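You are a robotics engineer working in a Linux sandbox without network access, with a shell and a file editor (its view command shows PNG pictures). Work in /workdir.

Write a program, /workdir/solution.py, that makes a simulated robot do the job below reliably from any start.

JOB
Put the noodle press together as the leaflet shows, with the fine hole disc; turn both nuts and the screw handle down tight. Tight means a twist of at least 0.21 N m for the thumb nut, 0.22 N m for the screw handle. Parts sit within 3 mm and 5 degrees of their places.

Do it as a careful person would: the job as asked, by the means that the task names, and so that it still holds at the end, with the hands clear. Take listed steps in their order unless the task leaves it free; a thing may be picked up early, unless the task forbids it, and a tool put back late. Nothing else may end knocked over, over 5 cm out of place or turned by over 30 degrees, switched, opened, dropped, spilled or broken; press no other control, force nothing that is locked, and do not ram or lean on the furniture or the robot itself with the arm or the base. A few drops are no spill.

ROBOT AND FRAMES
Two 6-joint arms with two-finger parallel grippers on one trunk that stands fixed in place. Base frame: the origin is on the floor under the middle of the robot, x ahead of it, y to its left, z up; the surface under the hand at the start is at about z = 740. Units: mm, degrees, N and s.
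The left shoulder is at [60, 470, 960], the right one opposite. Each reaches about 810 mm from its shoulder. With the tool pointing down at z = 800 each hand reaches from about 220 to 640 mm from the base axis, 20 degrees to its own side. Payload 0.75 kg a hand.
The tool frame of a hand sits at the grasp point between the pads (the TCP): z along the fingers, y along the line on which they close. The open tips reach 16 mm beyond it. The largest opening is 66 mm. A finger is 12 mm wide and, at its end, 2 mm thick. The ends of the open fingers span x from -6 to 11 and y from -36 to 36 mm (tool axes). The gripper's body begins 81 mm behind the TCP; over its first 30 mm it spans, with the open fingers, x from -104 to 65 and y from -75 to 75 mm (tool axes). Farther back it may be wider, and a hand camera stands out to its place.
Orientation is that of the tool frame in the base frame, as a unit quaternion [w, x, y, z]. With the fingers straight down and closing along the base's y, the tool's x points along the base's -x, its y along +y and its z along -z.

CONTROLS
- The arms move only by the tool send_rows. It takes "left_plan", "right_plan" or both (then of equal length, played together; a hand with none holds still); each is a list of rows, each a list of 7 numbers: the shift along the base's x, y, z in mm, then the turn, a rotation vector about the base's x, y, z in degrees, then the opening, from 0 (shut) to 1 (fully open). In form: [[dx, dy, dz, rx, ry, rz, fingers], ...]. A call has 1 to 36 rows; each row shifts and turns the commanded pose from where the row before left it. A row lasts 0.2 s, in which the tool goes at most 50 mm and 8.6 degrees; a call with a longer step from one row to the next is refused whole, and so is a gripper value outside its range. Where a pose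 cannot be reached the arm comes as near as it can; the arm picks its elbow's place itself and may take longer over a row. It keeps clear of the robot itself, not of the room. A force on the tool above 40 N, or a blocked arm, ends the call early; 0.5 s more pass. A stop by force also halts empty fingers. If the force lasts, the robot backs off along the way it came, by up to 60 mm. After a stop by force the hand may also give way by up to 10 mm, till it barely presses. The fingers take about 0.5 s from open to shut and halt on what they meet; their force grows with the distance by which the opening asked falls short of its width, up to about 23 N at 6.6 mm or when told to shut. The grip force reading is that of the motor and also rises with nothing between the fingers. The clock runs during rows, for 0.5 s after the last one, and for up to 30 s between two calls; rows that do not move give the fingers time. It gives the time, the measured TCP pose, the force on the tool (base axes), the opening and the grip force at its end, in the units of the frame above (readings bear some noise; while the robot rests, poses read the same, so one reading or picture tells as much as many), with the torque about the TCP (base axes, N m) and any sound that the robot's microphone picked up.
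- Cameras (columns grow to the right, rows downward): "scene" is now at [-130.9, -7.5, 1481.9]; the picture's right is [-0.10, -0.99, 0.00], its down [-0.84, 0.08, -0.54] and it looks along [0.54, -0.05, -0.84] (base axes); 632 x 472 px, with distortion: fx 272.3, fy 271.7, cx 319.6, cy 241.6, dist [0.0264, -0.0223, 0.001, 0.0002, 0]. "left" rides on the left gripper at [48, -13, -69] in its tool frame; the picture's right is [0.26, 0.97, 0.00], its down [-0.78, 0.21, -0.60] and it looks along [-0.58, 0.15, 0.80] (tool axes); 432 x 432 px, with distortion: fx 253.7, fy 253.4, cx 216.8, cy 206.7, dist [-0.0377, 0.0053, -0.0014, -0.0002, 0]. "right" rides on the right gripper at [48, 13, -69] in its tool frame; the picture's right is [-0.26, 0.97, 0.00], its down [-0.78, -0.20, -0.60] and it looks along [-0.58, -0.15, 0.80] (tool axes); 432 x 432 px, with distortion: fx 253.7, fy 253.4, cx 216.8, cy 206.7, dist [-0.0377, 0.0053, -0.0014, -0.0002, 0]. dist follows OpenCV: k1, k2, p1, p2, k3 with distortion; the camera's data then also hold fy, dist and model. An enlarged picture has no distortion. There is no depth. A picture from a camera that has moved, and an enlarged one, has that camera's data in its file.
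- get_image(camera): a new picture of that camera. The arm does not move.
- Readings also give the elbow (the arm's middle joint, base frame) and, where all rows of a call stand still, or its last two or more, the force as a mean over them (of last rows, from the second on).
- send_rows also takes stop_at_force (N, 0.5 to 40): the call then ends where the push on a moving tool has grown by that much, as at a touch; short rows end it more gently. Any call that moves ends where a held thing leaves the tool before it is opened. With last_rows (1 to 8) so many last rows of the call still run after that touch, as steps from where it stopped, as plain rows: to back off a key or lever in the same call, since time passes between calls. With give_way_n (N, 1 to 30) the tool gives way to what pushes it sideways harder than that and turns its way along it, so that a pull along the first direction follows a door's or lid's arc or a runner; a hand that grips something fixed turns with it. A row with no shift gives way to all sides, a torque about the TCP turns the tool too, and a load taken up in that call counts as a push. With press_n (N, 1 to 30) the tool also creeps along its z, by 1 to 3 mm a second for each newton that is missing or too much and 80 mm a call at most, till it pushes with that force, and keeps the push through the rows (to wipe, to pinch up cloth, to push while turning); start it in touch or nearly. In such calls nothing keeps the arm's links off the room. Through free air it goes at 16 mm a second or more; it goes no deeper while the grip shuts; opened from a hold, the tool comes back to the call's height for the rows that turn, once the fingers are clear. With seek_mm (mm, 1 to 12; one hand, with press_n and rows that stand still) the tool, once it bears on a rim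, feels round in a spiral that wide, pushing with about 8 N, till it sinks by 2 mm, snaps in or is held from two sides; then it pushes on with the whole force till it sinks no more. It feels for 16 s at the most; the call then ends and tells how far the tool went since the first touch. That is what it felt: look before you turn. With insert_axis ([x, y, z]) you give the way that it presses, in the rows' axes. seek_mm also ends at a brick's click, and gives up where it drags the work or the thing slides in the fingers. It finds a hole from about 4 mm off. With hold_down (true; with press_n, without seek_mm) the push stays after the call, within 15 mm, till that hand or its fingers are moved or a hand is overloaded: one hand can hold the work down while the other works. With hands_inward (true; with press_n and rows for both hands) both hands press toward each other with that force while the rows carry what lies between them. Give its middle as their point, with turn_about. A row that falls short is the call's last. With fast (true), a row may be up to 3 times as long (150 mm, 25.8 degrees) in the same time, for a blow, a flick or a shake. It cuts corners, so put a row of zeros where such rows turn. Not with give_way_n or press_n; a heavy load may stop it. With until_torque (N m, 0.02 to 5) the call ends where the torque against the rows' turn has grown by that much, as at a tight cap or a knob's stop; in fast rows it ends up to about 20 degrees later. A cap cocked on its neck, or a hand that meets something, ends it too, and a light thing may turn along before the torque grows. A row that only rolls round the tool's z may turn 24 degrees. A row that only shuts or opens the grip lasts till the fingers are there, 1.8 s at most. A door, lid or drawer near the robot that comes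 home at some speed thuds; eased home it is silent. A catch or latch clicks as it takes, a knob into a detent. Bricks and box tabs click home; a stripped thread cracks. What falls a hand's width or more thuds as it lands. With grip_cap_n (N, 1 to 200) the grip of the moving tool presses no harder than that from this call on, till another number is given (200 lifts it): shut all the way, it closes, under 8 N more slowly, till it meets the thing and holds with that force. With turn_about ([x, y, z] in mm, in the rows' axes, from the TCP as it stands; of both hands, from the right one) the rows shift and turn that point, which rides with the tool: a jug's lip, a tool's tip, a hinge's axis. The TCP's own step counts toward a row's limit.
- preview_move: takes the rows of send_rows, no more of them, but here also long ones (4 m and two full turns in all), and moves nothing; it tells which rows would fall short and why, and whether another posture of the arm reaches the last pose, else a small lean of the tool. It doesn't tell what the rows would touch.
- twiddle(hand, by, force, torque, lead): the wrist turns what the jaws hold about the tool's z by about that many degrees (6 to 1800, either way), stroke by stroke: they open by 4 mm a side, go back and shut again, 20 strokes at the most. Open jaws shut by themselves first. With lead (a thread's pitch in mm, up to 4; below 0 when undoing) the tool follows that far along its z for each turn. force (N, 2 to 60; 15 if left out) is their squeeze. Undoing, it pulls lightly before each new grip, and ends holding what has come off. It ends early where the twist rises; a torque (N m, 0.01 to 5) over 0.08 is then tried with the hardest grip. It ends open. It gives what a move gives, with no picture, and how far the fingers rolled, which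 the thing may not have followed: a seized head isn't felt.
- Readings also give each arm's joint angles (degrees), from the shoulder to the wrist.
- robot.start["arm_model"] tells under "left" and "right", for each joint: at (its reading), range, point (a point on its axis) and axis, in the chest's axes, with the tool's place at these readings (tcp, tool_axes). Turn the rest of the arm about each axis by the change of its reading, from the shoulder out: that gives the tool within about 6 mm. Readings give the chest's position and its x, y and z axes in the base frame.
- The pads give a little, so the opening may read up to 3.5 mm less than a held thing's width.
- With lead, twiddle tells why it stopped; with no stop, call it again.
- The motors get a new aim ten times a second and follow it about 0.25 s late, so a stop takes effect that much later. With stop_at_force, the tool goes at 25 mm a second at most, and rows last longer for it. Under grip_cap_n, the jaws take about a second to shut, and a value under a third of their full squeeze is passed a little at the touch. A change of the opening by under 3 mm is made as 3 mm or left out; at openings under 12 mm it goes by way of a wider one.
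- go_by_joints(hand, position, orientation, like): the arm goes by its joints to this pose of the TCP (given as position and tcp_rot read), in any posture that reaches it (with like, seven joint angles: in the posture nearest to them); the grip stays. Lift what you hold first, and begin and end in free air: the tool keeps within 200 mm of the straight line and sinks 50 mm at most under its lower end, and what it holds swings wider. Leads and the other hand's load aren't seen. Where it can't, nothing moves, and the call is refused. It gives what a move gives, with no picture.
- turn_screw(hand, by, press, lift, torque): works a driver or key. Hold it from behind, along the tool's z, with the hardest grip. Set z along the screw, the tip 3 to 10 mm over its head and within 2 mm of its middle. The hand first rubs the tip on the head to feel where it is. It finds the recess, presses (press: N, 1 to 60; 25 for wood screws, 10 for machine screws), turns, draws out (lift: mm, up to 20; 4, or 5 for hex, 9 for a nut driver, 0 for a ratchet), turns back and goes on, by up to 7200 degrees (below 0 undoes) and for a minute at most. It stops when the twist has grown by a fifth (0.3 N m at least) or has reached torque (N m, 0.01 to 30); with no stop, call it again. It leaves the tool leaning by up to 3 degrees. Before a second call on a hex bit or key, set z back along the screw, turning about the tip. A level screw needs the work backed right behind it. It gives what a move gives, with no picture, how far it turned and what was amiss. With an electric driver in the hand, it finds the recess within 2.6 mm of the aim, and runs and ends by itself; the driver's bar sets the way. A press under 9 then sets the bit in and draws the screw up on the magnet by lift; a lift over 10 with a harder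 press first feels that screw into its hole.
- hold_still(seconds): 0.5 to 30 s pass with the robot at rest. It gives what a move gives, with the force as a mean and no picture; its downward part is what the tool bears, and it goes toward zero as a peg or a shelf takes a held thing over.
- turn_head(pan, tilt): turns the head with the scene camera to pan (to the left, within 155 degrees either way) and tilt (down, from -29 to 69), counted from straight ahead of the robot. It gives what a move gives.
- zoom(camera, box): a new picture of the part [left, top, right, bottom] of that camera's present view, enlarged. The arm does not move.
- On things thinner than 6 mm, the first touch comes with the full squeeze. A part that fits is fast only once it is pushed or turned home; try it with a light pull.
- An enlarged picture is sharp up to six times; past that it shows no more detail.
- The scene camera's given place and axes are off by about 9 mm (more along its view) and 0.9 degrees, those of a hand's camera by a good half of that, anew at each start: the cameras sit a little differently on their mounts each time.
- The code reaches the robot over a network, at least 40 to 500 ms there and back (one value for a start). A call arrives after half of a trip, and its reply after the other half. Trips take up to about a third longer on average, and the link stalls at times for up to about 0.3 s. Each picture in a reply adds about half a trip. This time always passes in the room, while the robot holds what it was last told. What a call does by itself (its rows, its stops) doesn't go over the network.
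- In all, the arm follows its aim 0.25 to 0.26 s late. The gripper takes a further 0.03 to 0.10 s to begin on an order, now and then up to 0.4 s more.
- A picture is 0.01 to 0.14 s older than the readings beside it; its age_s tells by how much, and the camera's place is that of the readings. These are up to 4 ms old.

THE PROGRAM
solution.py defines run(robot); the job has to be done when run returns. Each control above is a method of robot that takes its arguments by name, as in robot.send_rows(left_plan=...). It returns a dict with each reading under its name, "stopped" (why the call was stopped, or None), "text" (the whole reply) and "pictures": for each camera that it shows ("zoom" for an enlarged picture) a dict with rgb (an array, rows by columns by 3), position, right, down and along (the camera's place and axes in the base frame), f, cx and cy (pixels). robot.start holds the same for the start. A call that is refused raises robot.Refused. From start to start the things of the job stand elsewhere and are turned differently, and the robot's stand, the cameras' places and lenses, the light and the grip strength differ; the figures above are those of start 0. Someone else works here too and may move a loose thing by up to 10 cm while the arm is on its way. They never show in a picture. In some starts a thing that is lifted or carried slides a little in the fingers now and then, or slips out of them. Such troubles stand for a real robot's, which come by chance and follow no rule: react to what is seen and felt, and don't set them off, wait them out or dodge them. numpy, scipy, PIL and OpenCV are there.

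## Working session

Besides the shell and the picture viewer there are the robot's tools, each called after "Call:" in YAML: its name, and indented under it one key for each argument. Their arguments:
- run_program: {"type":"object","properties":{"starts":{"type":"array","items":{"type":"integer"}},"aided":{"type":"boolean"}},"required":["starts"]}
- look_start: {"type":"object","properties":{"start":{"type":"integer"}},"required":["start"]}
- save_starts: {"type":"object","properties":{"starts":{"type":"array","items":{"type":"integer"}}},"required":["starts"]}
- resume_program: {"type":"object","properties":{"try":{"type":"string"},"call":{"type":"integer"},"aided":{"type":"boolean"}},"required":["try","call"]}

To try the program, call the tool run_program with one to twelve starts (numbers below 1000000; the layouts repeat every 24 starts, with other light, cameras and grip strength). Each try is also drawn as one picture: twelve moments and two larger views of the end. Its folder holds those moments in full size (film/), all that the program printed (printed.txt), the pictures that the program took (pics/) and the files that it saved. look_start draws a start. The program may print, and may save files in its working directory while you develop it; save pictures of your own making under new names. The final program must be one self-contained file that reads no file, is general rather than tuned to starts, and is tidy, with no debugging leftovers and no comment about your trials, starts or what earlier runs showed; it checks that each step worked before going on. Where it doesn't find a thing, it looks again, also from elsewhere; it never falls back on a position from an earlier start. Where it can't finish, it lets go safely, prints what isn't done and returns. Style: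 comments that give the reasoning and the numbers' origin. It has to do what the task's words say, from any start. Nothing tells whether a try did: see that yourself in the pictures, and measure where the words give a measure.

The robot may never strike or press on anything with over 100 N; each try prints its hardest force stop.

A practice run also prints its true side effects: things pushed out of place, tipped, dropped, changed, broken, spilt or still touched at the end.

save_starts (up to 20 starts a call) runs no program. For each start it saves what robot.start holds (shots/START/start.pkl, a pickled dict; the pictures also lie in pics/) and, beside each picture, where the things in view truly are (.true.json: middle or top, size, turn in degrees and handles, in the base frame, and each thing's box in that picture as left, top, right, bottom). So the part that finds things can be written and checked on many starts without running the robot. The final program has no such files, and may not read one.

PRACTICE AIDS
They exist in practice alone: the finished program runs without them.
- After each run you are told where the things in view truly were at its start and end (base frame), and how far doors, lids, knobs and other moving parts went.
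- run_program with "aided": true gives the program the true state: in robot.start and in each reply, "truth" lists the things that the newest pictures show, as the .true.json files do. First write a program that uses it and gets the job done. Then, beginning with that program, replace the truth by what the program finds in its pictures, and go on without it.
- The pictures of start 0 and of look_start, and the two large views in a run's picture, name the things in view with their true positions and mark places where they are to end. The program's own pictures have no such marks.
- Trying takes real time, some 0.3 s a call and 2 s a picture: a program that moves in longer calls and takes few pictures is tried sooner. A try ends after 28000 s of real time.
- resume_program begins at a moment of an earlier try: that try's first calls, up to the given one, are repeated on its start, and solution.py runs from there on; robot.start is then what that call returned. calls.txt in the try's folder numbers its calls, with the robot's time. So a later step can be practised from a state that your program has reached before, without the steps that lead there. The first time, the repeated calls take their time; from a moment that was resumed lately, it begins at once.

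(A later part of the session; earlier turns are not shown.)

```bash
cd /workdir; ls -R runs/002_start4; cat runs/002_start4/printed.txt | head -50; cat runs/002_start4/calls.txt
```

```text
runs/002_start4:
calls.txt
film
film.png
pics
printed.txt
solution.py

runs/002_start4/film:
00_0s.png
01_0s.png
02_0s.png
03_2s.png
04_2s.png
05_2s.png
06_2s.png
07_2s.png
08_2s.png
09_4s.png
10_4s.png
11_4s.png

runs/002_start4/pics:
000_left.json
000_left.png
000_right.json
000_right.png
000_scene.json
000_scene.png
002_scene.json
002_scene.png
003_zoom.json
003_zoom.png
004_zoom.json
004_zoom.png
005_zoom.json
005_zoom.png
006_zoom.json
006_zoom.png
007_zoom.json
007_zoom.png
008_zoom.json
008_zoom.png
009_zoom.json
009_zoom.png
010_zoom.json
010_zoom.png
011_zoom.json
011_zoom.png
time: 1.8
left_position: [286.9, 321.2, 1040.4]
left_tcp_rot: [-0.005, 0.002, 1.0, 0.002]
left_ft_force: [6.4, -4.5, 2.4]
left_torque: [-0.07, -0.18, 0.01]
left_opening: 66.0
left_finger_force: 0.1
left_joint angles: [33.1, -16.0, 0.0, 110.7, 0.2, 86.0, 32.8]
left_elbow: [38.9, 483.9, 1265.1]
right_position: [371.2, -522.6, 1055.8]
right_tcp_rot: [-0.013, -0.001, 1.0, 0.003]
right_ft_force: [2.1, -0.4, -2.8]
right_torque: [-0.08, -0.18, -0.05]
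right_opening: 66.0
right_finger_force: 0.1
right_joint angles: [-9.7, -7.2, 0.0, 99.1, 0.2, 89.7, -9.8]
right_elbow: [81.1, -474.1, 1265.0]
left joints allow a turn about the tool's z of: [200.0, -140.0]
right joints allow a turn about the tool's z of: [180.0, -160.0]
chest position: [-0.1, 0.1, 959.9]
chest axes: [[1.0, 0.0, 0.0], [0.0, 1.0, 0.0], [0.0, 0.0, 1.0]]
head pan, tilt: [-18.9, 54.8]
dict_keys(['stopped', 'text', 'time', 'left_position', 'left_tcp_rot', 'left_ft_force', 'left_torque', 'left_opening', 'left_finger_force', 'left_joint angles', 'left_elbow', 'right_position', 'right_tcp_rot', 'right_ft_force', 'right_torque', 'right_opening', 'right_finger_force', 'right_joint angles', 'right_elbow', "left joints allow a turn about the tool's z of", "right joints allow a turn about the tool's z of", 'chest position', 'chest axes', 'head pan, tilt', 'truth', 'pictures']) dict_keys([])
taken
{'position': array([-131.7,  -25.8, 1485.4]), 'right': array([-0.3231, -0.9464,  0.    ]), 'down': array([-0.7736,  0.2641, -0.5761]), 'along': array([ 0.5452, -0.1861, -0.8174]), 'f': 1157.1, 'cx': 594.1, 'cy': 613.4, 'age_s': 0.031, 'rgb': (472, 632, 3)}
{'position': array([-131.6,  -25.8, 1485.4]), 'right': array([-0.3231, -0.9464,  0.    ]), 'down': array([-0.7736,  0.2641, -0.5761]), 'along': array([ 0.5452, -0.1861, -0.8174]), 'f': 2252.2, 'cx': 1121.5, 'cy': 1111.1, 'age_s': 0.032, 'rgb': (472, 632, 3)}
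{'position': array([-131.6,  -25.8, 1485.4]), 'right': array([-0.3231, -0.9464,  0.    ]), 'down': array([-0.7736,  0.2641, -0.5761]), 'along': array([ 0.5452, -0.1861, -0.8174]), 'f': 2245.9, 'cx': 628.9, 'cy': 1179.6, 'age_s': 0.042, 'rgb': (472, 632, 3)}
{'position': array([-131.6,  -25.8, 1485.4]), 'right': array([-0.3231, -0.9464,  0.    ]), 'down': array([-0.7736,  0.2641, -0.5761]), 'along': array([ 0.5452, -0.1861, -0.8174]), 'f': 2252.2, 'cx': 1052.0, 'cy': 759.5, 'age_s': 0.03, 'rgb': (472, 632, 3)}
{'position': array([-131.6,  -25.8, 1485.4]), 'right': array([-0.3231, -0.9464,  0.    ]), 'down': array([-0.7736,  0.2641, -0.5761]), 'along': array([ 0.5452, -0.1861, -0.8174]), 'f': 2241.8, 'cx': 558.6, 'cy': 827.6, 'age_s': 0.054, 'rgb': (472, 632, 3)}
{'position': array([-131.6,  -25.8, 1485.4]), 'right': array([-0.3231, -0.9464,  0.    ]), 'down': array([-0.7736,  0.2641, -0.5761]), 'along': array([ 0.5452, -0.1861, -0.8174]), 'f': 1879.4, 'cx': 754.4, 'cy': 363.9, 'age_s': 0.054, 'rgb': (472, 632, 3)}
{'position': array([-131.6,  -25.8, 1485.4]), 'right': array([-0.3231, -0.9464,  0.    ]), 'down': array([-0.7736,  0.2641, -0.5761]), 'along': array([ 0.5452, -0.1861, -0.8174]), 'f': 1674.1, 'cx': 992.7, 'cy': 61.2, 'age_s': 0.032, 'rgb': (472, 632, 3)}
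{'position': array([-131.6,  -25.8, 1485.4]), 'right': array([-0.3231, -0.9464,  0.    ]), 'down': array([-0.7736,  0.2641, -0.5761]), 'along': array([ 0.5452, -0.1861, -0.8174]), 'f': 1833.8, 'cx': 227.5, 'cy': 302.8, 'age_s': 0.033, 'rgb': (472, 632, 3)}
{'position': array([-131.6,  -25.8, 1485.4]), 'right': array([-0.3231, -0.9464,  0.    ]), 'down': array([-0.7736,  0.2641, -0.5761]), 'along': array([ 0.5452, -0.1861, -0.8174]), 'f': 1769.9, 'cx': -184.3, 'cy': 425.7, 'age_s': 0.033, 'rgb': (472, 632, 3)}
5.55 times; it has an f, cx and cy of its own
['Refused', 'start']
1 1.8 s send_rows
2 2.0 s get_image
3 2.2 s zoom
4 2.4 s zoom
5 2.6 s zoom
6 2.8 s zoom
7 3.0 s zoom
8 3.2 s zoom
9 3.4 s zoom
10 3.6 s zoom
11 3.8 s zoom
```

```bash
cd /workdir; mkdir -p tools; cat > tools/mont.py <<'E'
import sys
from PIL import Image, ImageDraw
# usage: mont.py out cols scale files...
out=sys.argv[1]; cols=int(sys.argv[2]); sc=float(sys.argv[3]); fs=sys.argv[4:]
ims=[Image.open(f).convert('RGB') for f in fs]
ims=[i.resize((int(i.width*sc),int(i.height*sc)),Image.LANCZOS) for i in ims]
w=max(i.width for i in ims); h=max(i.height for i in ims)
W=Image.new('RGB',(w*cols,h*((len(ims)+cols-1)//cols)))
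for k,(i,f) in enumerate(zip(ims,fs)):
    ImageDraw.Draw(i).text((3,3),f.split('/')[-1],fill=(255,0,255))
    W.paste(i,(w*(k%cols),h*(k//cols)))
W.save(out)
E
P=runs/002_start4/pics; python3 tools/mont.py /tmp/a.png 2 1.4 $P/00[4-7]_zoom.png;  python3 tools/mont.py /tmp/b.png 2 1.4 $P/00[89]_zoom.png $P/01?_zoom.png;  python3 tools/mont.py /tmp/c.png 1 2 $P/003_zoom.png
```

```text
(no output)
```

View /tmp/a.png

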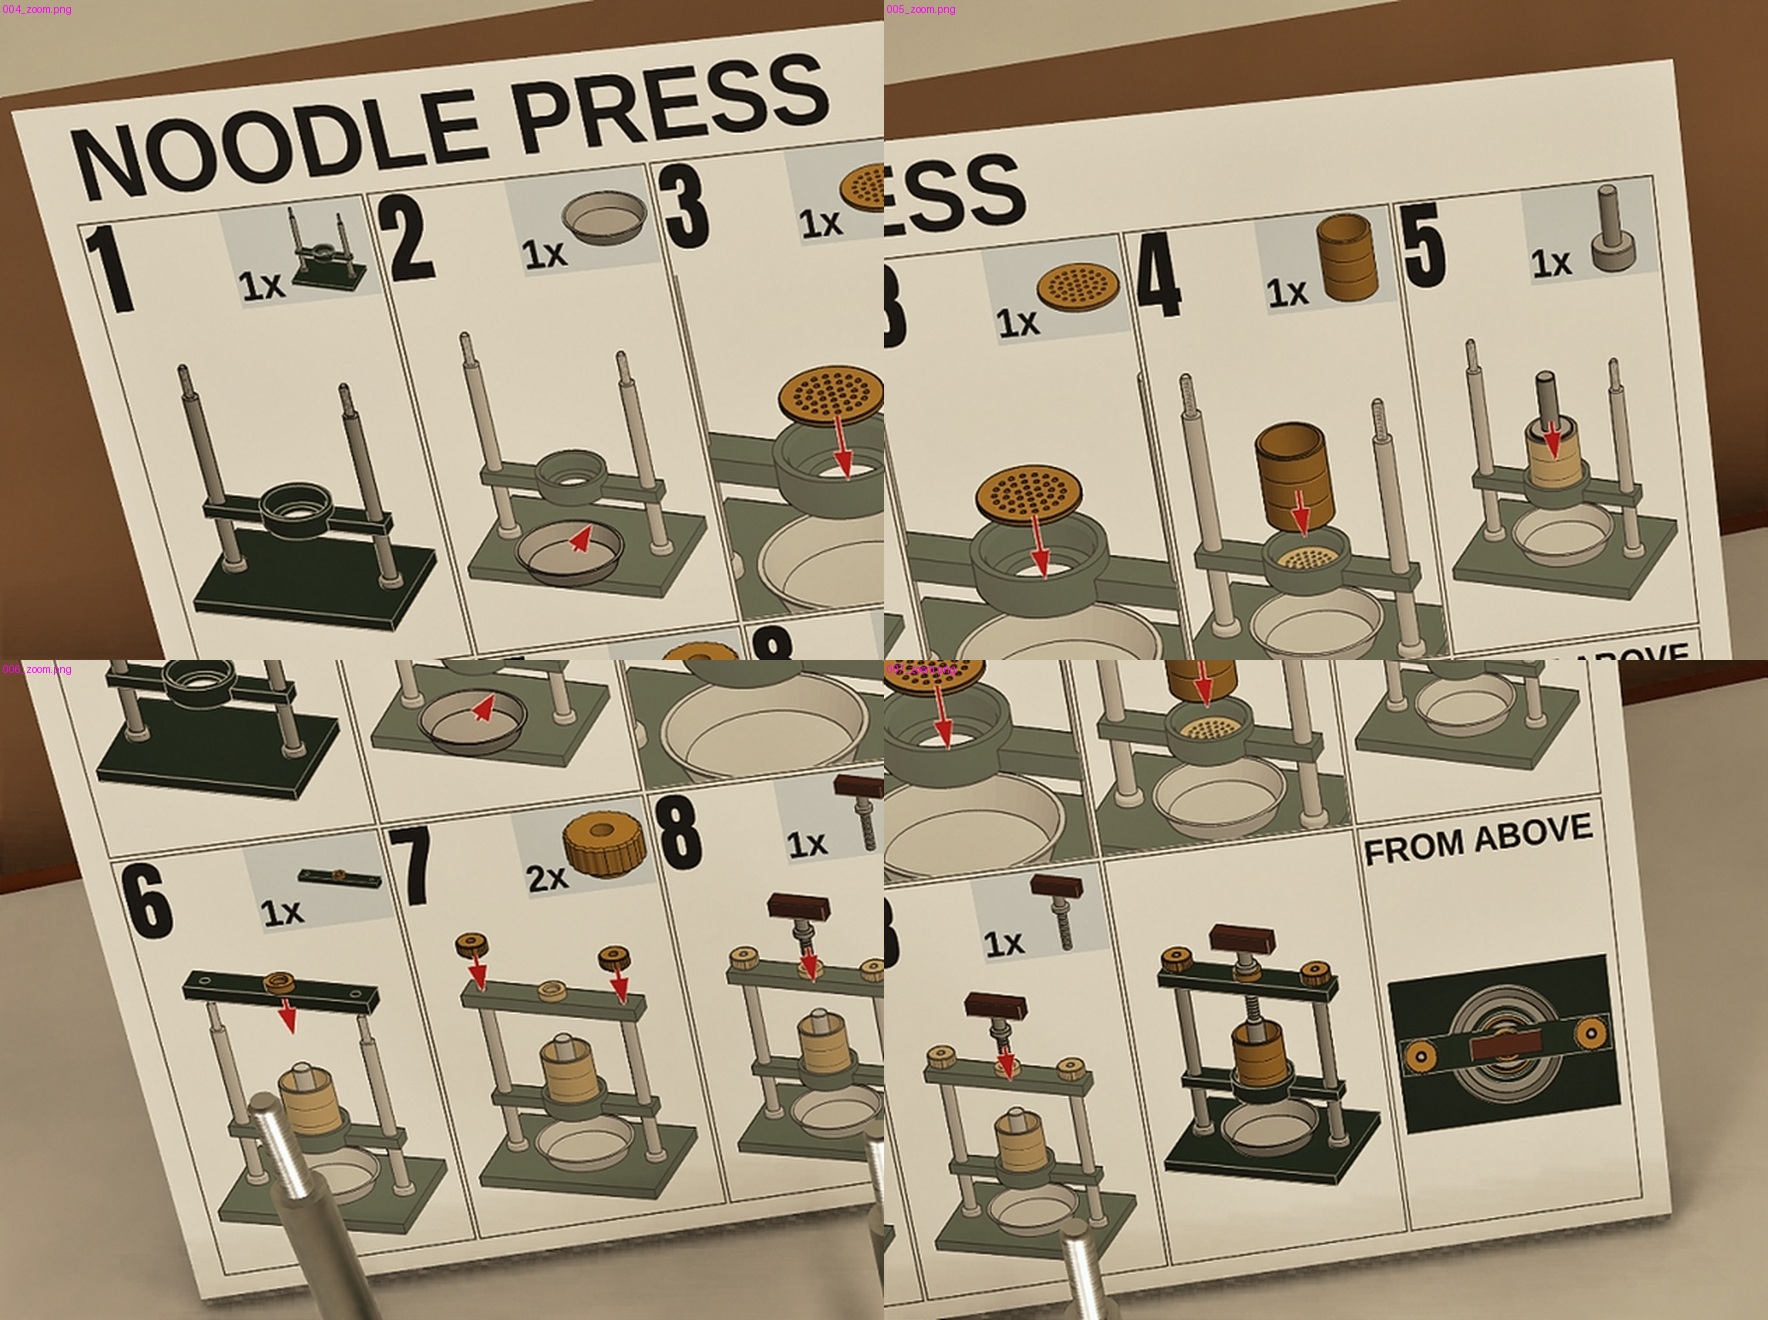

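View /tmp/b.png

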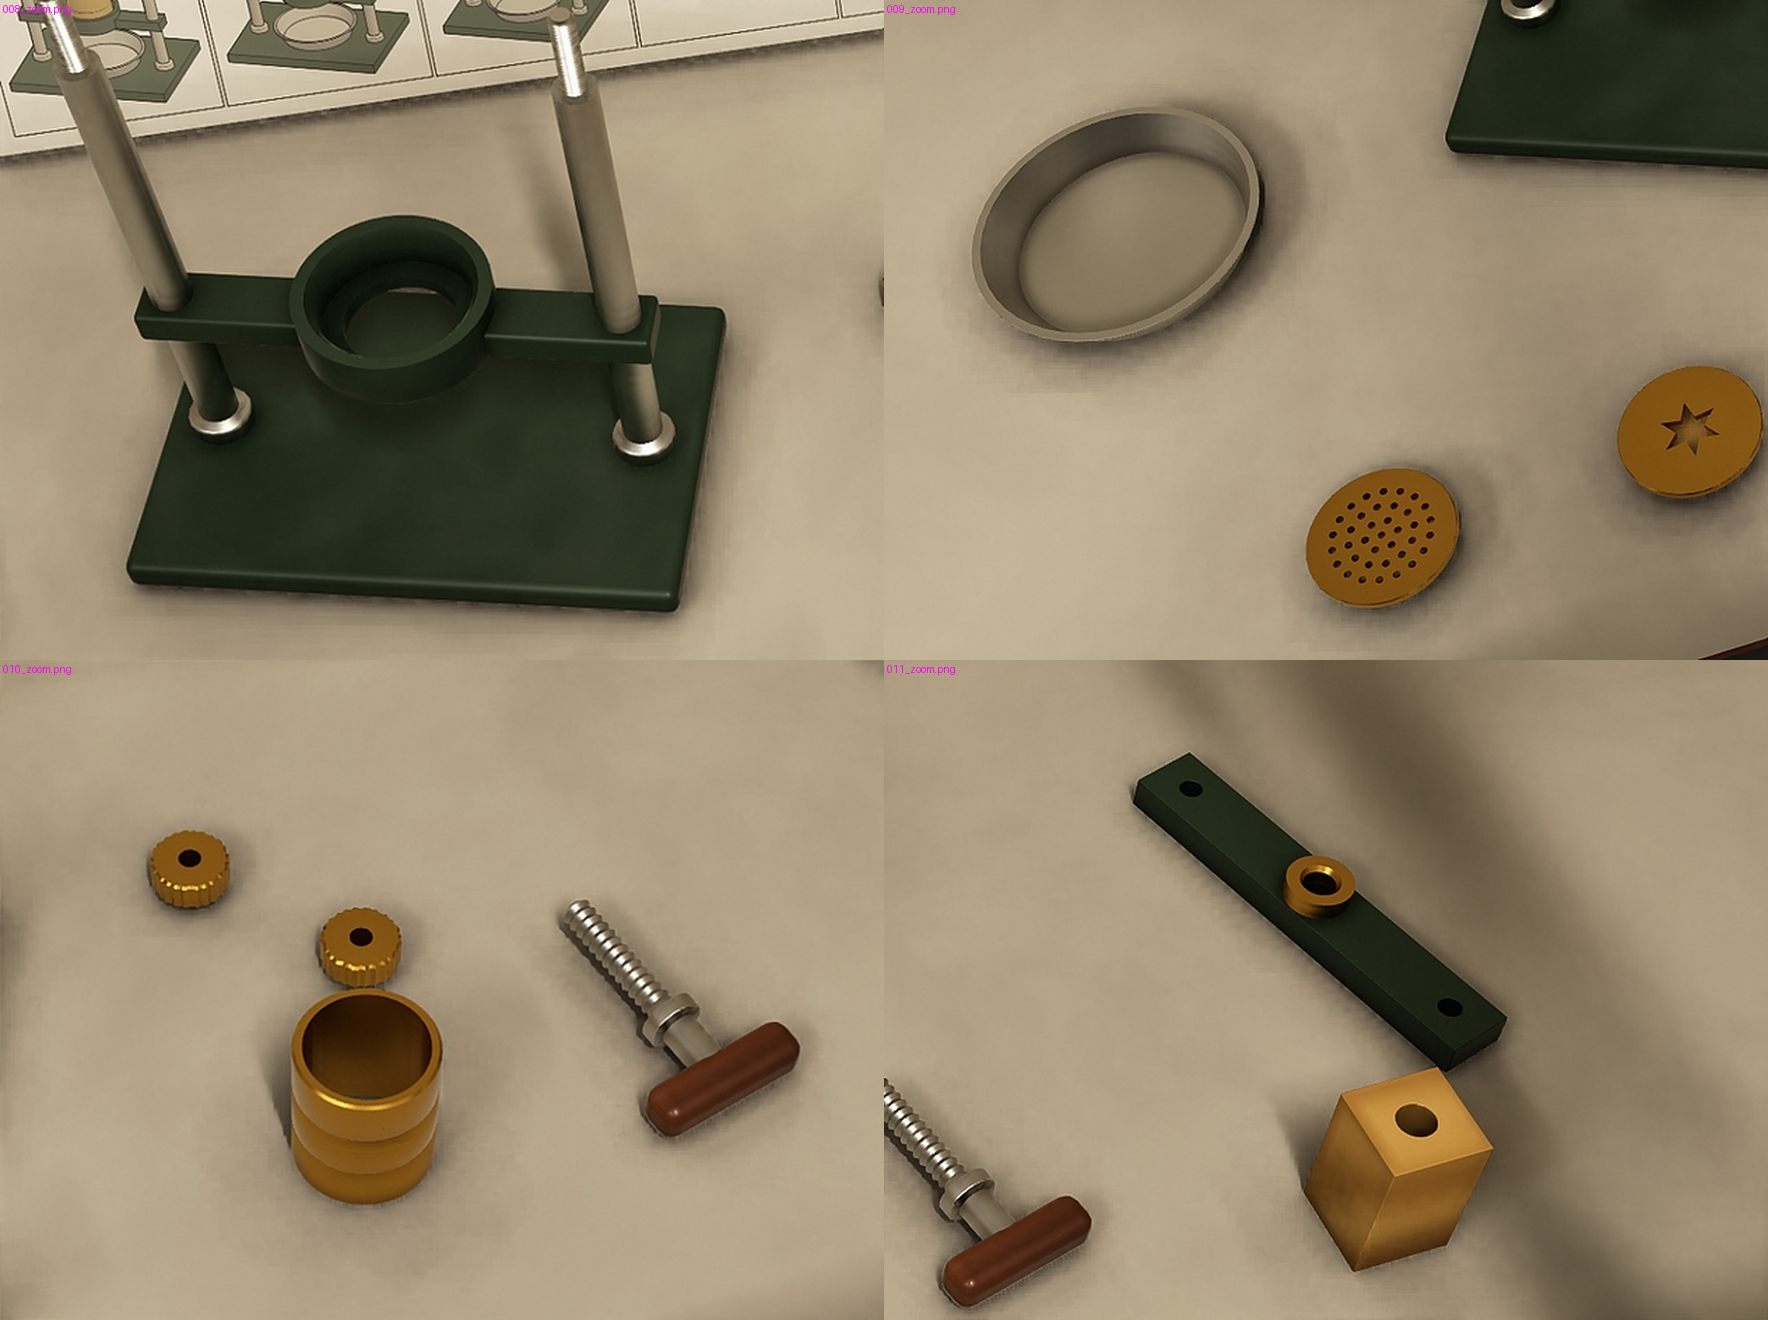

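```bash
cd /workdir; cat > solution.py <<'E'
import numpy as np, time, os
from scipy.spatial.transform import Rotation as Rot
def pose(r,h):
    q=r[h+'_tcp_rot']; return np.array(r[h+'_position']),Rot.from_quat([q[1],q[2],q[3],q[0]]).as_matrix()
def proj(p,X):
    d=np.array(X)-p['position']; z=d@p['along']
    return p['cx']+p['f']*(d@p['right'])/z,p['cy']+p['f']*(d@p['down'])/z
def run(robot):
    print(os.getcwd(), os.cpu_count())
    sc=robot.start['pictures']['scene']
    def look(r):
        p,R=pose(r,'left'); u,v=proj(sc,p-R[:,2]*80)
        robot.zoom(camera='scene',box=[u-80,v-65,u+80,v+55])
        print(p,r['left_joint angles'],r['left_ft_force'])
    r=robot.send_rows(left_plan=[[-10,0,10,0,0,0,1]]*6,right_plan=[[-10,-40,10,0,0,0,1]]*6)
    look(r)
    robot.get_image(camera='left')
    r=robot.send_rows(left_plan=[[0,0,0,0,0,-15,1]]*6); look(r)
    r=robot.send_rows(left_plan=[[0,0,0,0,0,-15,0]]*3); look(r)
    robot.get_image(camera='left')
    r=robot.send_rows(left_plan=[[0,0,0,0,0,15,0]]*9); look(r)
    r=robot.send_rows(left_plan=[[0,0,0,0,0,15,.5]]*6); look(r)
    robot.get_image(camera='left')
    r=robot.send_rows(left_plan=[[0,0,0,0,0,-15,1]]*6); 
    r=robot.send_rows(left_plan=[[0,0,0,0,-8,0,1]]*6); look(r)
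    r=robot.send_rows(left_plan=[[0,0,0,0,8,0,1]]*6)
    r=robot.send_rows(left_plan=[[0,0,0,-8,0,0,1]]*6);look(r)
    r=robot.send_rows(left_plan=[[0,0,0,0,0,0,0]]*6);look(r)
    print(r['text'])
    print(r['truth'])
E
```

```text
(no output)
```

Call:
run_program:
  starts: [4]
  aided: true

```text
start 4: the program ran to its end; ended at 21 s after 21 calls; force stops 0; side effects: none; picture: runs/003_start4/film.png
truly, at the start (base frame, mm): press frame middle [477.0, -5.0, 850.0], turned -112.0 degrees; catch dish middle [453.0, 224.0, 748.0], turned -71.0 degrees; fine hole disc middle [294.0, 147.0, 753.0], turned -89.0 degrees; press barrel middle [353.0, -212.0, 770.0], turned -157.0 degrees; press piston middle [308.0, -38.0, 777.0], turned 84.0 degrees; cross bar middle [457.0, -530.0, 751.0], turned -163.0 degrees; thumb nut middle [431.0, -238.0, 748.0], turned 84.0 degrees; thumb nut middle [488.0, -189.0, 748.0], turned 164.0 degrees; screw handle middle [373.0, -331.0, 752.0], turned -75.0 degrees; star disc middle [300.0, 40.0, 753.0], turned -90.0 degrees; noodle press leaflet middle [739.0, -91.0, 873.0], turned -97.0 degrees
truly, at the end (base frame, mm): press frame middle [477.0, -5.0, 850.0], turned -112.0 degrees; catch dish middle [453.0, 224.0, 748.0], turned -71.0 degrees; fine hole disc middle [294.0, 147.0, 753.0], turned -89.0 degrees; press barrel middle [353.0, -212.0, 770.0], turned -157.0 degrees; press piston middle [308.0, -38.0, 777.0], turned 84.0 degrees; cross bar middle [457.0, -530.0, 751.0], turned -163.0 degrees; thumb nut middle [431.0, -238.0, 748.0], turned 84.0 degrees; thumb nut middle [488.0, -189.0, 748.0], turned 164.0 degrees; screw handle middle [373.0, -331.0, 752.0], turned -75.0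 degrees; star disc middle [300.0, 40.0, 753.0], turned -90.0 degrees
78.8, 9.8, 0.0, 95.7, -49.2, 72.6, 92.8] [2.9, -10.9, 1.0]
[ 284.7   83.2 1031.1] [46.8, -2.4, 0.0, 110.5, 45.8, 45.1, 21.3] [7.0, -7.1, 1.4]
[ 284.6   83.7 1031.1] [46.7, -2.5, 0.0, 110.8, 46.3, 44.8, 21.0] [4.8, -4.9, -0.7]
time: 21.2
left_position: [284.6, 83.7, 1031.1]
left_tcp_rot: [-0.008, -0.003, 0.918, -0.396]
left_ft_force: [4.8, -4.9, -0.7]
left_mean force: [5.62, -5.72, 0.35]
left_torque: [0.05, 0.12, -0.08]
left_opening: 0.0
left_finger_force: 25.4
left_joint angles: [46.7, -2.5, 0.0, 110.8, 46.3, 44.8, 21.0]
left_elbow: [91.9, 435.9, 1261.9]
right_position: [370.0, -524.5, 1059.4]
right_tcp_rot: [-0.009, 0.0, 1.0, 0.004]
right_ft_force: [3.2, 0.0, 0.0]
right_mean force: [3.1, -0.19, -0.46]
right_torque: [-0.02, -0.04, -0.01]
right_opening: 66.0
right_finger_force: 0.2
right_joint angles: [-10.2, -7.7, 0.0, 98.9, 0.3, 90.0, -10.2]
right_elbow: [78.0, -473.1, 1265.0]
left joints allow a turn about the tool's z of: [190.0, -150.0]
chest position: [-0.1, 0.1, 959.9]
chest axes: [[1.0, 0.0, 0.0], [0.0, 1.0, 0.0], [0.0, 0.0, 1.0]]
head pan, tilt: [-18.9, 54.8]
[{'name': 'press frame', 'centre': [477.0, -5.0, 850.0], 'size': [190.0, 130.0, 220.0], 'yaw': -112.0, 'tilt': 0, 'foot_top_z': [740.0, 960.0]}, {'name': 'catch dish', 'centre': [453.0, 224.0, 748.0], 'size': [99.0, 102.0, 17.0], 'yaw': -71.0, 'tilt': 0, 'foot_top_z': [740.0, 757.0]}, {'name': 'fine hole disc', 'centre': [294.0, 147.0, 753.0], 'size': [51.0, 51.0, 3.0], 'yaw': -89.0, 'tilt': 0, 'foot_top_z': [752.0, 755.0]}, {'name': 'press barrel', 'centre': [353.0, -212.0, 770.0], 'size': [50.0, 50.0, 60.0], 'yaw': -157.0, 'tilt': 0, 'foot_top_z': [740.0, 800.0]}, {'name': 'press piston', 'centre': [308.0, -38.0, 777.0], 'size': [42.0, 42.0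, 75.0], 'yaw': 84.0, 'tilt': 0, 'foot_top_z': [740.0, 815.0]}, {'name': 'cross bar', 'centre': [457.0, -530.0, 751.0], 'size': [184.0, 30.0, 22.0], 'yaw': -163.0, 'tilt': 0, 'foot_top_z': [740.0, 762.0]}, {'name': 'thumb nut', 'centre': [431.0, -238.0, 748.0], 'size': [30.0, 29.0, 16.0], 'yaw': 84.0, 'tilt': 0, 'foot_top_z': [740.0, 756.0]}, {'name': 'thumb nut', 'centre': [488.0, -189.0, 748.0], 'size': [30.0, 29.0, 16.0], 'yaw': 164.0, 'tilt': 0, 'foot_top_z': [740.0, 756.0]}, {'name': 'screw handle', 'centre': [373.0, -331.0, 752.0], 'size': [62.0, 22.0, 99.0], 'yaw': -75.0, 'tilt': 93, 'foot_top_z': [738.0, 765.0]}, {'name': 'star disc', 'centre': [300.0, 40.0, 753.0], 'size': [49.0, 49.0, 3.0], 'yaw': -90.0, 'tilt': 0, 'foot_top_z': [752.0, 755.0]}]
```

```bash
cd /workdir; D=$(ls -d runs/* | tail -1); cat $D/printed.txt; python3 tools/mont.py /tmp/a.png 3 1 $D/pics/*zoom.png;  python3 tools/mont.py /tmp/b.png 4 1 $D/pics/*left.png
```

```text
/workdir/runs/003_start4 2
[ 286.7   84.8 1023.8] [59.4, 19.2, 0.0, 70.8, 0.2, 92.4, 59.3] [1.4, -1.3, -4.0]
[ 283.4   84.9 1028. ] [59.7, 19.1, 0.0, 70.3, 0.5, 93.2, -29.9] [0.3, -1.1, -2.4]
[ 283.2   85.3 1030.4] [59.6, 19.0, 0.0, 69.9, 0.5, 93.8, -75.0] [-2.8, 5.2, -5.1]
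[ 285.8   83.3 1028.2] [59.7, 19.0, 0.0, 70.3, 0.1, 92.4, 59.4] [6.8, -10.7, 4.1]
[ 284.3   85.5 1029.8] [59.9, 18.9, 0.0, 70.2, -0.4, 93.3, 149.4] [0.6, 1.0, -2.9]
[ 284.1   83.3 1029.3] [78.8, 9.8, 0.0, 95.7, -49.2, 72.6, 92.8] [2.9, -10.9, 1.0]
[ 284.7   83.2 1031.1] [46.8, -2.4, 0.0, 110.5, 45.8, 45.1, 21.3] [7.0, -7.1, 1.4]
[ 284.6   83.7 1031.1] [46.7, -2.5, 0.0, 110.8, 46.3, 44.8, 21.0] [4.8, -4.9, -0.7]
time: 21.2
left_position: [284.6, 83.7, 1031.1]
left_tcp_rot: [-0.008, -0.003, 0.918, -0.396]
left_ft_force: [4.8, -4.9, -0.7]
left_mean force: [5.62, -5.72, 0.35]
left_torque: [0.05, 0.12, -0.08]
left_opening: 0.0
left_finger_force: 25.4
left_joint angles: [46.7, -2.5, 0.0, 110.8, 46.3, 44.8, 21.0]
left_elbow: [91.9, 435.9, 1261.9]
right_position: [370.0, -524.5, 1059.4]
right_tcp_rot: [-0.009, 0.0, 1.0, 0.004]
right_ft_force: [3.2, 0.0, 0.0]
right_mean force: [3.1, -0.19, -0.46]
right_torque: [-0.02, -0.04, -0.01]
right_opening: 66.0
right_finger_force: 0.2
right_joint angles: [-10.2, -7.7, 0.0, 98.9, 0.3, 90.0, -10.2]
right_elbow: [78.0, -473.1, 1265.0]
left joints allow a turn about the tool's z of: [190.0, -150.0]
chest position: [-0.1, 0.1, 959.9]
chest axes: [[1.0, 0.0, 0.0], [0.0, 1.0, 0.0], [0.0, 0.0, 1.0]]
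head pan, tilt: [-18.9, 54.8]
[{'name': 'press frame', 'centre': [477.0, -5.0, 850.0], 'size': [190.0, 130.0, 220.0], 'yaw': -112.0, 'tilt': 0, 'foot_top_z': [740.0, 960.0]}, {'name': 'catch dish', 'centre': [453.0, 224.0, 748.0], 'size': [99.0, 102.0, 17.0], 'yaw': -71.0, 'tilt': 0, 'foot_top_z': [740.0, 757.0]}, {'name': 'fine hole disc', 'centre': [294.0, 147.0, 753.0], 'size': [51.0, 51.0, 3.0], 'yaw': -89.0, 'tilt': 0, 'foot_top_z': [752.0, 755.0]}, {'name': 'press barrel', 'centre': [353.0, -212.0, 770.0], 'size': [50.0, 50.0, 60.0], 'yaw': -157.0, 'tilt': 0, 'foot_top_z': [740.0, 800.0]}, {'name': 'press piston', 'centre': [308.0, -38.0, 777.0], 'size': [42.0, 42.0, 75.0], 'yaw': 84.0, 'tilt': 0, 'foot_top_z': [740.0, 815.0]}, {'name': 'cross bar', 'centre': [457.0, -530.0, 751.0], 'size': [184.0, 30.0, 22.0], 'yaw': -163.0, 'tilt': 0, 'foot_top_z': [740.0, 762.0]}, {'name': 'thumb nut', 'centre': [431.0, -238.0, 748.0], 'size': [30.0, 29.0, 16.0], 'yaw': 84.0, 'tilt': 0, 'foot_top_z': [740.0, 756.0]}, {'name': 'thumb nut', 'centre': [488.0, -189.0, 748.0], 'size': [30.0, 29.0, 16.0], 'yaw': 164.0, 'tilt': 0, 'foot_top_z': [740.0, 756.0]}, {'name': 'screw handle', 'centre': [373.0, -331.0, 752.0], 'size': [62.0, 22.0, 99.0], 'yaw': -75.0, 'tilt': 93, 'foot_top_z': [738.0, 765.0]}, {'name': 'star disc', 'centre': [300.0, 40.0, 753.0], 'size': [49.0, 49.0, 3.0], 'yaw': -90.0, 'tilt': 0, 'foot_top_z': [752.0, 755.0]}]
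```

View /tmp/a.png

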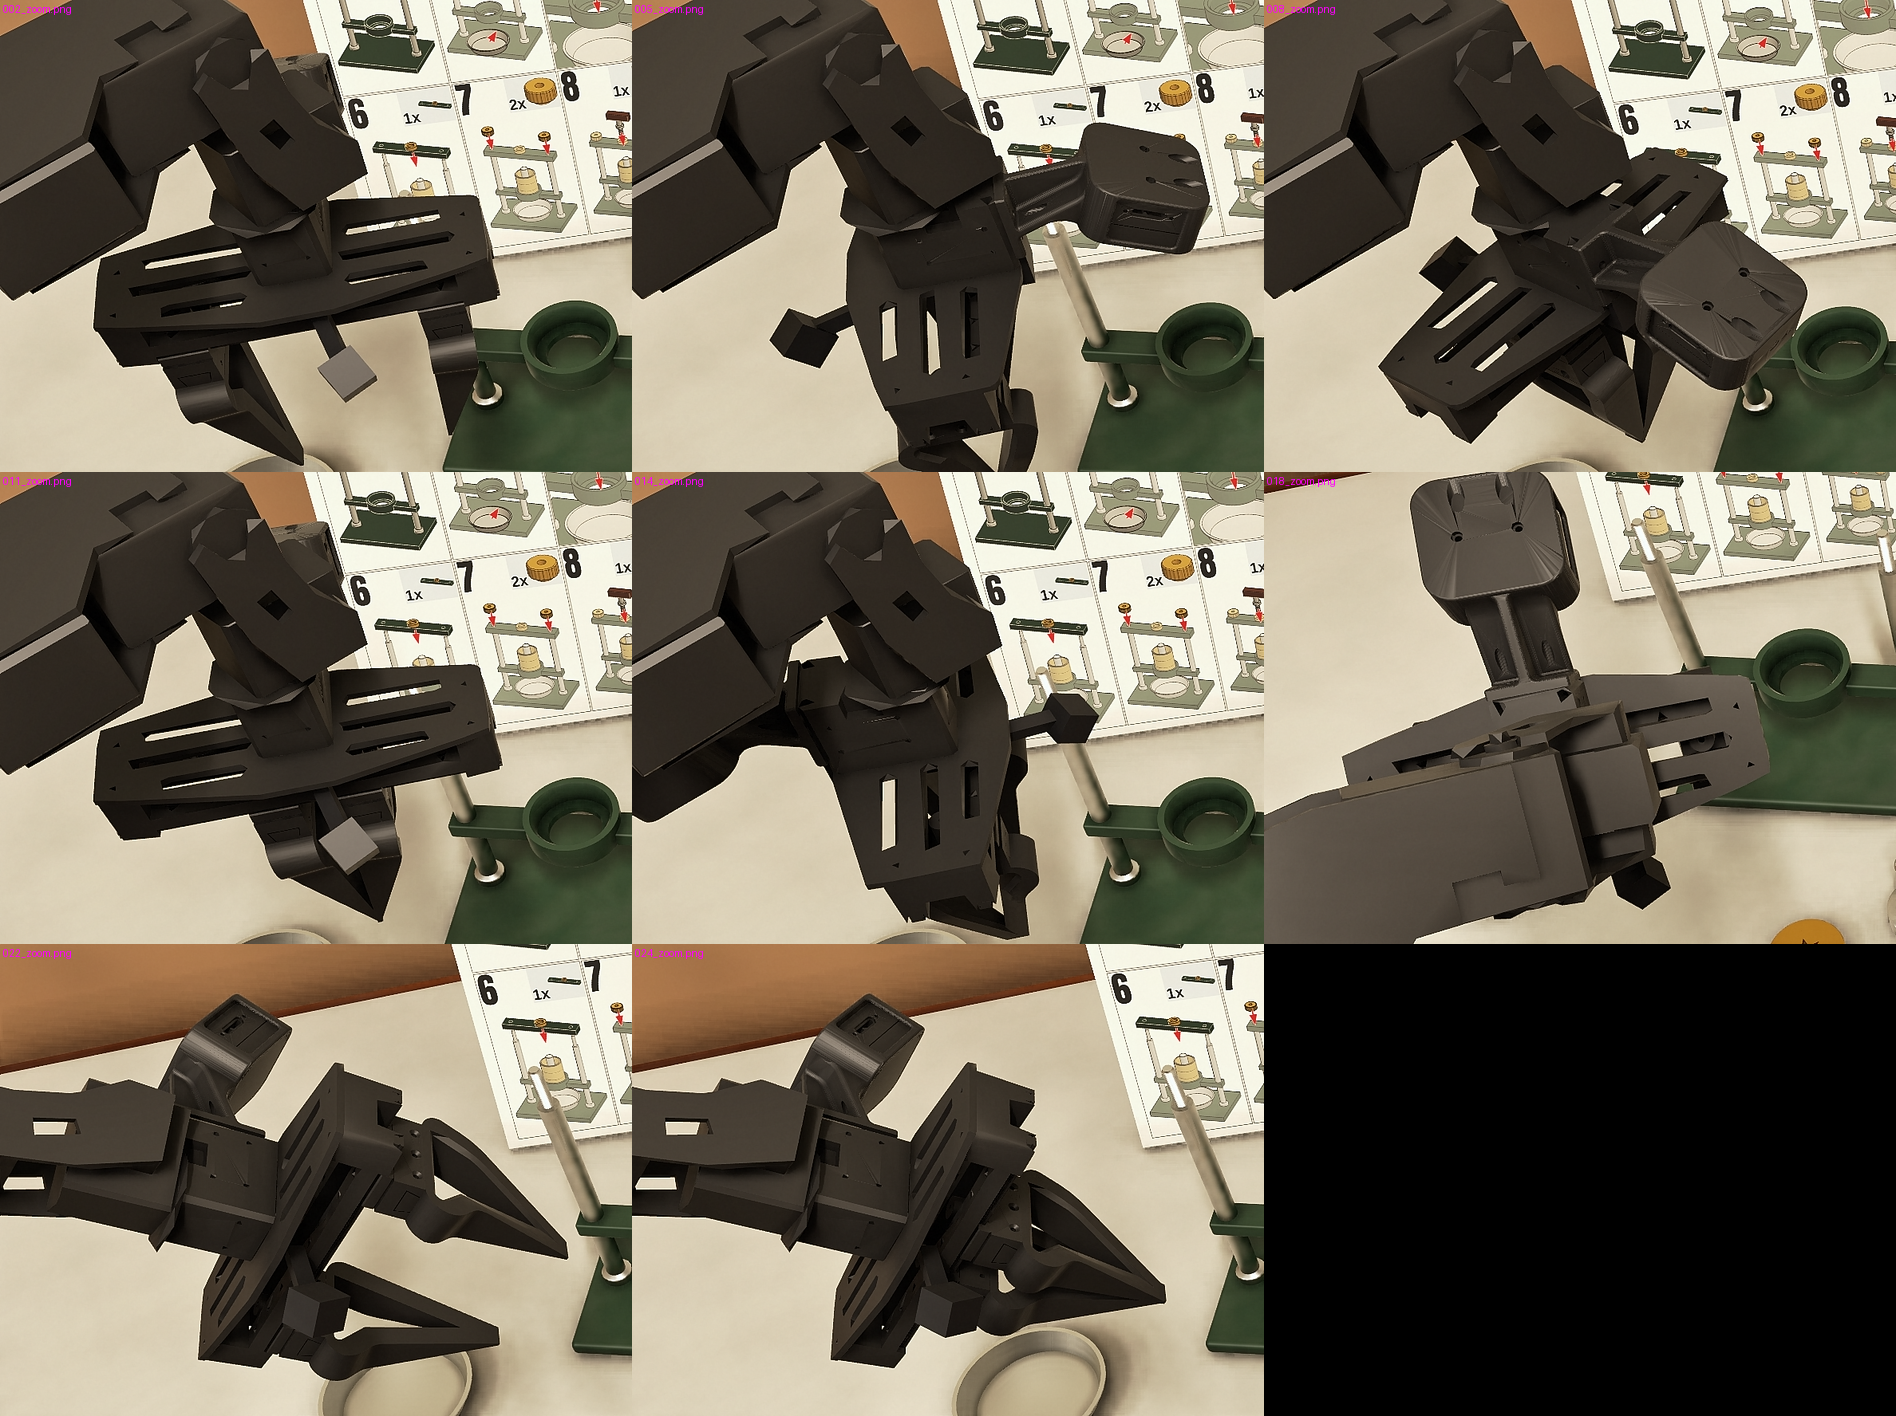

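View /tmp/b.png

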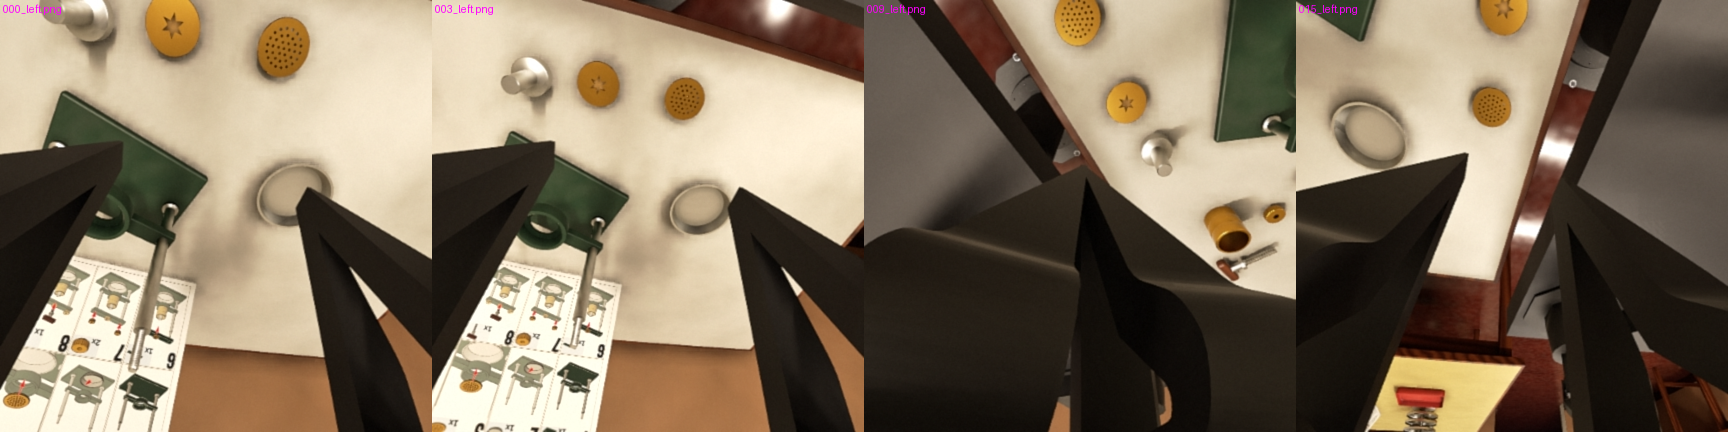

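```bash
cd /workdir; mkdir -p dev; cat > dev/base0.py <<'E'
import numpy as np, time, os, pickle
from scipy.spatial.transform import Rotation as Rot
np.set_printoptions(precision=2,suppress=True,linewidth=200)
def pose(r,h):
    q=r[h+'_tcp_rot']; return np.array(r[h+'_position']),Rot.from_quat([q[1],q[2],q[3],q[0]]).as_matrix()
def proj(p,X):
    d=np.array(X)-p['position']; z=d@p['along']
    return p['cx']+p['f']*(d@p['right'])/z,p['cy']+p['f']*(d@p['down'])/z
DOWN=np.diag([-1.,1,-1])
def Rz(a): return Rot.from_euler('z',a,degrees=True).as_matrix()
def Ry(a): return Rot.from_euler('y',a,degrees=True).as_matrix()
def Rx(a): return Rot.from_euler('x',a,degrees=True).as_matrix()
def rv(R): return Rot.from_matrix(R).as_rotvec(degrees=True)
class Bot:
    def __init__(s,robot):
        s.robot=robot; s.r=robot.start; s.cmd={h:pose(s.r,h) for h in('left','right')}; s.g={'left':1,'right':1}; s.log=[]
    def go(s,h,p,R=None,g=None,v=30,**kw):
        p0,R0=s.cmd[h]; R=R0 if R is None else R; p=np.array(p,float)
        if g is not None: s.g[h]=g
        w=rv(R@R0.T); d=p-p0
        n=int(max(1,np.ceil(np.linalg.norm(d)/v),np.ceil(np.linalg.norm(w)/8)))
        rows=[list(d/n)+list(w/n)+[s.g[h]]]*n
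        while rows:
            s.r=s.robot.send_rows(**{h+'_plan':rows[:36]},**kw); rows=rows[36:]
        s.cmd[h]=(p,R)
        if s.r['stopped']: print('STOPPED',s.r['stopped'])
        return s.r
    def err(s,h):
        p,R=pose(s.r,h); return np.r_[p-s.cmd[h][0],rv(R@s.cmd[h][1].T)]
    def pic(s,cam,box=None,tag=None):
        r=s.robot.get_image(camera=cam) if box is None else s.robot.zoom(camera=cam,box=[float(b) for b in box])
        p=r['pictures'][cam if box is None else 'zoom']
        s.log.append(dict(cam=cam,pic=p,tag=tag,box=box,r={k:v for k,v in s.r.items() if k!='pictures'},truth=r.get('truth')))
        return p
    def save(s): pickle.dump(s.log,open('log.pkl','wb'))
E
cat dev/base0.py - > solution.py <<'E'
def run(robot):
    b=Bot(robot); h='left'
    b.go('right',[300,-500,1050])
    P=np.array([450,150,1020.])
    b.go(h,P,DOWN); print(b.err(h))
    for ax in range(3):
        print('axis',ax)
        for d in [2]*6+[-2]*12+[2]*6:
            P[ax]+=d; r=b.go(h,P); print(P,pose(r,h)[0],b.err(h)[3:],r[h+'_ft_force'],r[h+'_joint angles'])
    for i in range(3):
        b.r=robot.hold_still(seconds=2); print('hold',b.err(h))
    print(b.r['text'])
E
```

```text
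(no output)
```

Call:
run_program:
  starts: [4]

```text
start 4: the program ran to its end; ended at 74 s after 77 calls; force stops 0; side effects: none; picture: runs/004_start4/film.png
truly, at the start (base frame, mm): press frame middle [477.0, -5.0, 850.0], turned -112.0 degrees; catch dish middle [453.0, 224.0, 748.0], turned -71.0 degrees; fine hole disc middle [294.0, 147.0, 753.0], turned -89.0 degrees; press barrel middle [353.0, -212.0, 770.0], turned -157.0 degrees; press piston middle [308.0, -38.0, 777.0], turned 84.0 degrees; cross bar middle [457.0, -530.0, 751.0], turned -163.0 degrees; thumb nut middle [431.0, -238.0, 748.0], turned 84.0 degrees; thumb nut middle [488.0, -189.0, 748.0], turned 164.0 degrees; screw handle middle [373.0, -331.0, 752.0], turned -75.0 degrees; star disc middle [300.0, 40.0, 753.0], turned -90.0 degrees; noodle press leaflet middle [739.0, -91.0, 873.0], turned -97.0 degrees
truly, at the end (base frame, mm): press frame middle [477.0, -5.0, 850.0], turned -112.0 degrees; catch dish middle [453.0, 224.0, 748.0], turned -71.0 degrees; fine hole disc middle [294.0, 147.0, 753.0], turned -89.0 degrees; press barrel middle [353.0, -212.0, 770.0], turned -157.0 degrees; press piston middle [308.0, -38.0, 777.0], turned 84.0 degrees; cross bar middle [457.0, -530.0, 751.0], turned -163.0 degrees; thumb nut middle [431.0, -238.0, 748.0], turned 84.0 degrees; thumb nut middle [488.0, -189.0, 748.0], turned 164.0 degrees; screw handle middle [373.0, -331.0, 752.0], turned -75.0 degrees; star disc middle [300.0, 40.0, 753.0], turned -90.0 degrees; noodle press leaflet middle [739.0, -91.0, 873.0], turned -97.0 degrees
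[39.3, 33.1, 0.0, 50.2, 0.4, 97.8, 39.5]
[ 450.  150. 1020.] [ 451.8  147.6 1010.4] [0.57 1.26 0.23] [12.0, -10.2, 4.4] [39.3, 33.1, 0.0, 50.9, 0.4, 97.3, 39.5]
[ 450.  150. 1018.] [ 451.6  147.9 1006.5] [0.69 1.38 0.23] [13.2, -9.9, 4.3] [39.3, 33.1, 0.0, 51.7, 0.4, 96.7, 39.5]
[ 450.  150. 1016.] [ 452.   147.6 1006. ] [0.57 1.26 0.23] [12.5, -9.6, 3.5] [39.3, 33.0, 0.0, 51.9, 0.4, 96.5, 39.5]
[ 450.  150. 1014.] [ 452.2  147.4 1003.9] [0.57 1.26 0.23] [12.9, -9.5, 4.1] [39.3, 33.0, 0.0, 52.3, 0.4, 96.1, 39.5]
[ 450.  150. 1012.] [ 451.6  148.  1000.1] [0.69 1.38 0.23] [13.1, -11.2, 3.0] [39.3, 33.0, 0.0, 53.1, 0.4, 95.5, 39.5]
[ 450.  150. 1010.] [451.8 147.9 998.3] [0.69 1.38 0.23] [13.6, -11.1, 4.5] [39.3, 33.0, 0.0, 53.5, 0.4, 95.1, 39.5]
[ 450.  150. 1008.] [451.9 148.  996.4] [0.69 1.38 0.23] [13.0, -10.7, 3.1] [39.3, 32.9, 0.0, 53.9, 0.4, 94.7, 39.5]
[ 450.  150. 1010.] [451.8 148.  996.5] [0.69 1.38 0.23] [7.3, -5.8, 0.8] [39.3, 32.9, 0.0, 53.9, 0.4, 94.7, 39.5]
[ 450.  150. 1012.] [450.7 149.2 996.9] [0.92 1.72 0.23] [-0.7, 0.0, -4.1] [39.3, 32.9, 0.0, 53.9, 0.4, 95.1, 39.5]
[ 450.  150. 1014.] [450.5 149.  999.7] [0.92 1.6  0.23] [-3.5, 2.3, -4.8] [39.3, 32.8, 0.0, 53.4, 0.4, 95.6, 39.5]
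[ 450.  150. 1016.] [ 450.7  148.9 1002.8] [0.8  1.49 0.23] [-3.5, 3.6, -5.8] [39.3, 32.8, 0.0, 52.9, 0.4, 96.0, 39.5]
[ 450.  150. 1018.] [ 450.5  149.1 1004.1] [0.8  1.6  0.23] [-3.5, 2.6, -4.5] [39.3, 32.8, 0.0, 52.6, 0.4, 96.4, 39.5]
[ 450.  150. 1020.] [ 450.6  149.1 1007.9] [0.69 1.49 0.23] [-4.5, 2.7, -4.6] [39.3, 32.8, 0.0, 51.9, 0.4, 96.9, 39.5]
hold [  1.    -1.3  -10.5    0.57   1.26   0.23]
hold [ 0.9  -1.3  -9.6   0.46  1.15  0.23]
hold [ 1.3  -1.2  -8.9   0.46  1.03  0.23]
time: 74.3
left_position: [451.3, 148.8, 1011.1]
left_tcp_rot: [-0.009, -0.002, 1.0, 0.004]
left_ft_force: [-1.0, 0.2, -2.4]
left_mean force: [-0.87, 0.51, -2.55]
left_torque: [-0.03, -0.08, 0.0]
left_opening: 66.0
left_finger_force: 0.2
left_joint angles: [39.2, 32.6, 0.0, 51.5, 0.4, 97.0, 39.5]
left_elbow: [223.8, 335.9, 1181.1]
right_position: [300.9, -499.6, 1054.5]
right_tcp_rot: [-0.004, 0.0, 1.0, 0.002]
right_ft_force: [1.0, -0.3, -0.2]
right_mean force: [0.89, -0.07, 0.2]
right_torque: [-0.02, 0.02, 0.0]
right_opening: 66.0
right_finger_force: 0.1
right_joint angles: [-7.1, -21.7, 0.0, 113.0, 0.2, 89.2, -7.2]
right_elbow: [5.0, -463.1, 1261.1]
chest position: [-0.1, 0.1, 959.9]
chest axes: [[1.0, 0.0, 0.0], [0.0, 1.0, 0.0], [0.0, 0.0, 1.0]]
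head pan, tilt: [-18.9, 54.8]
```

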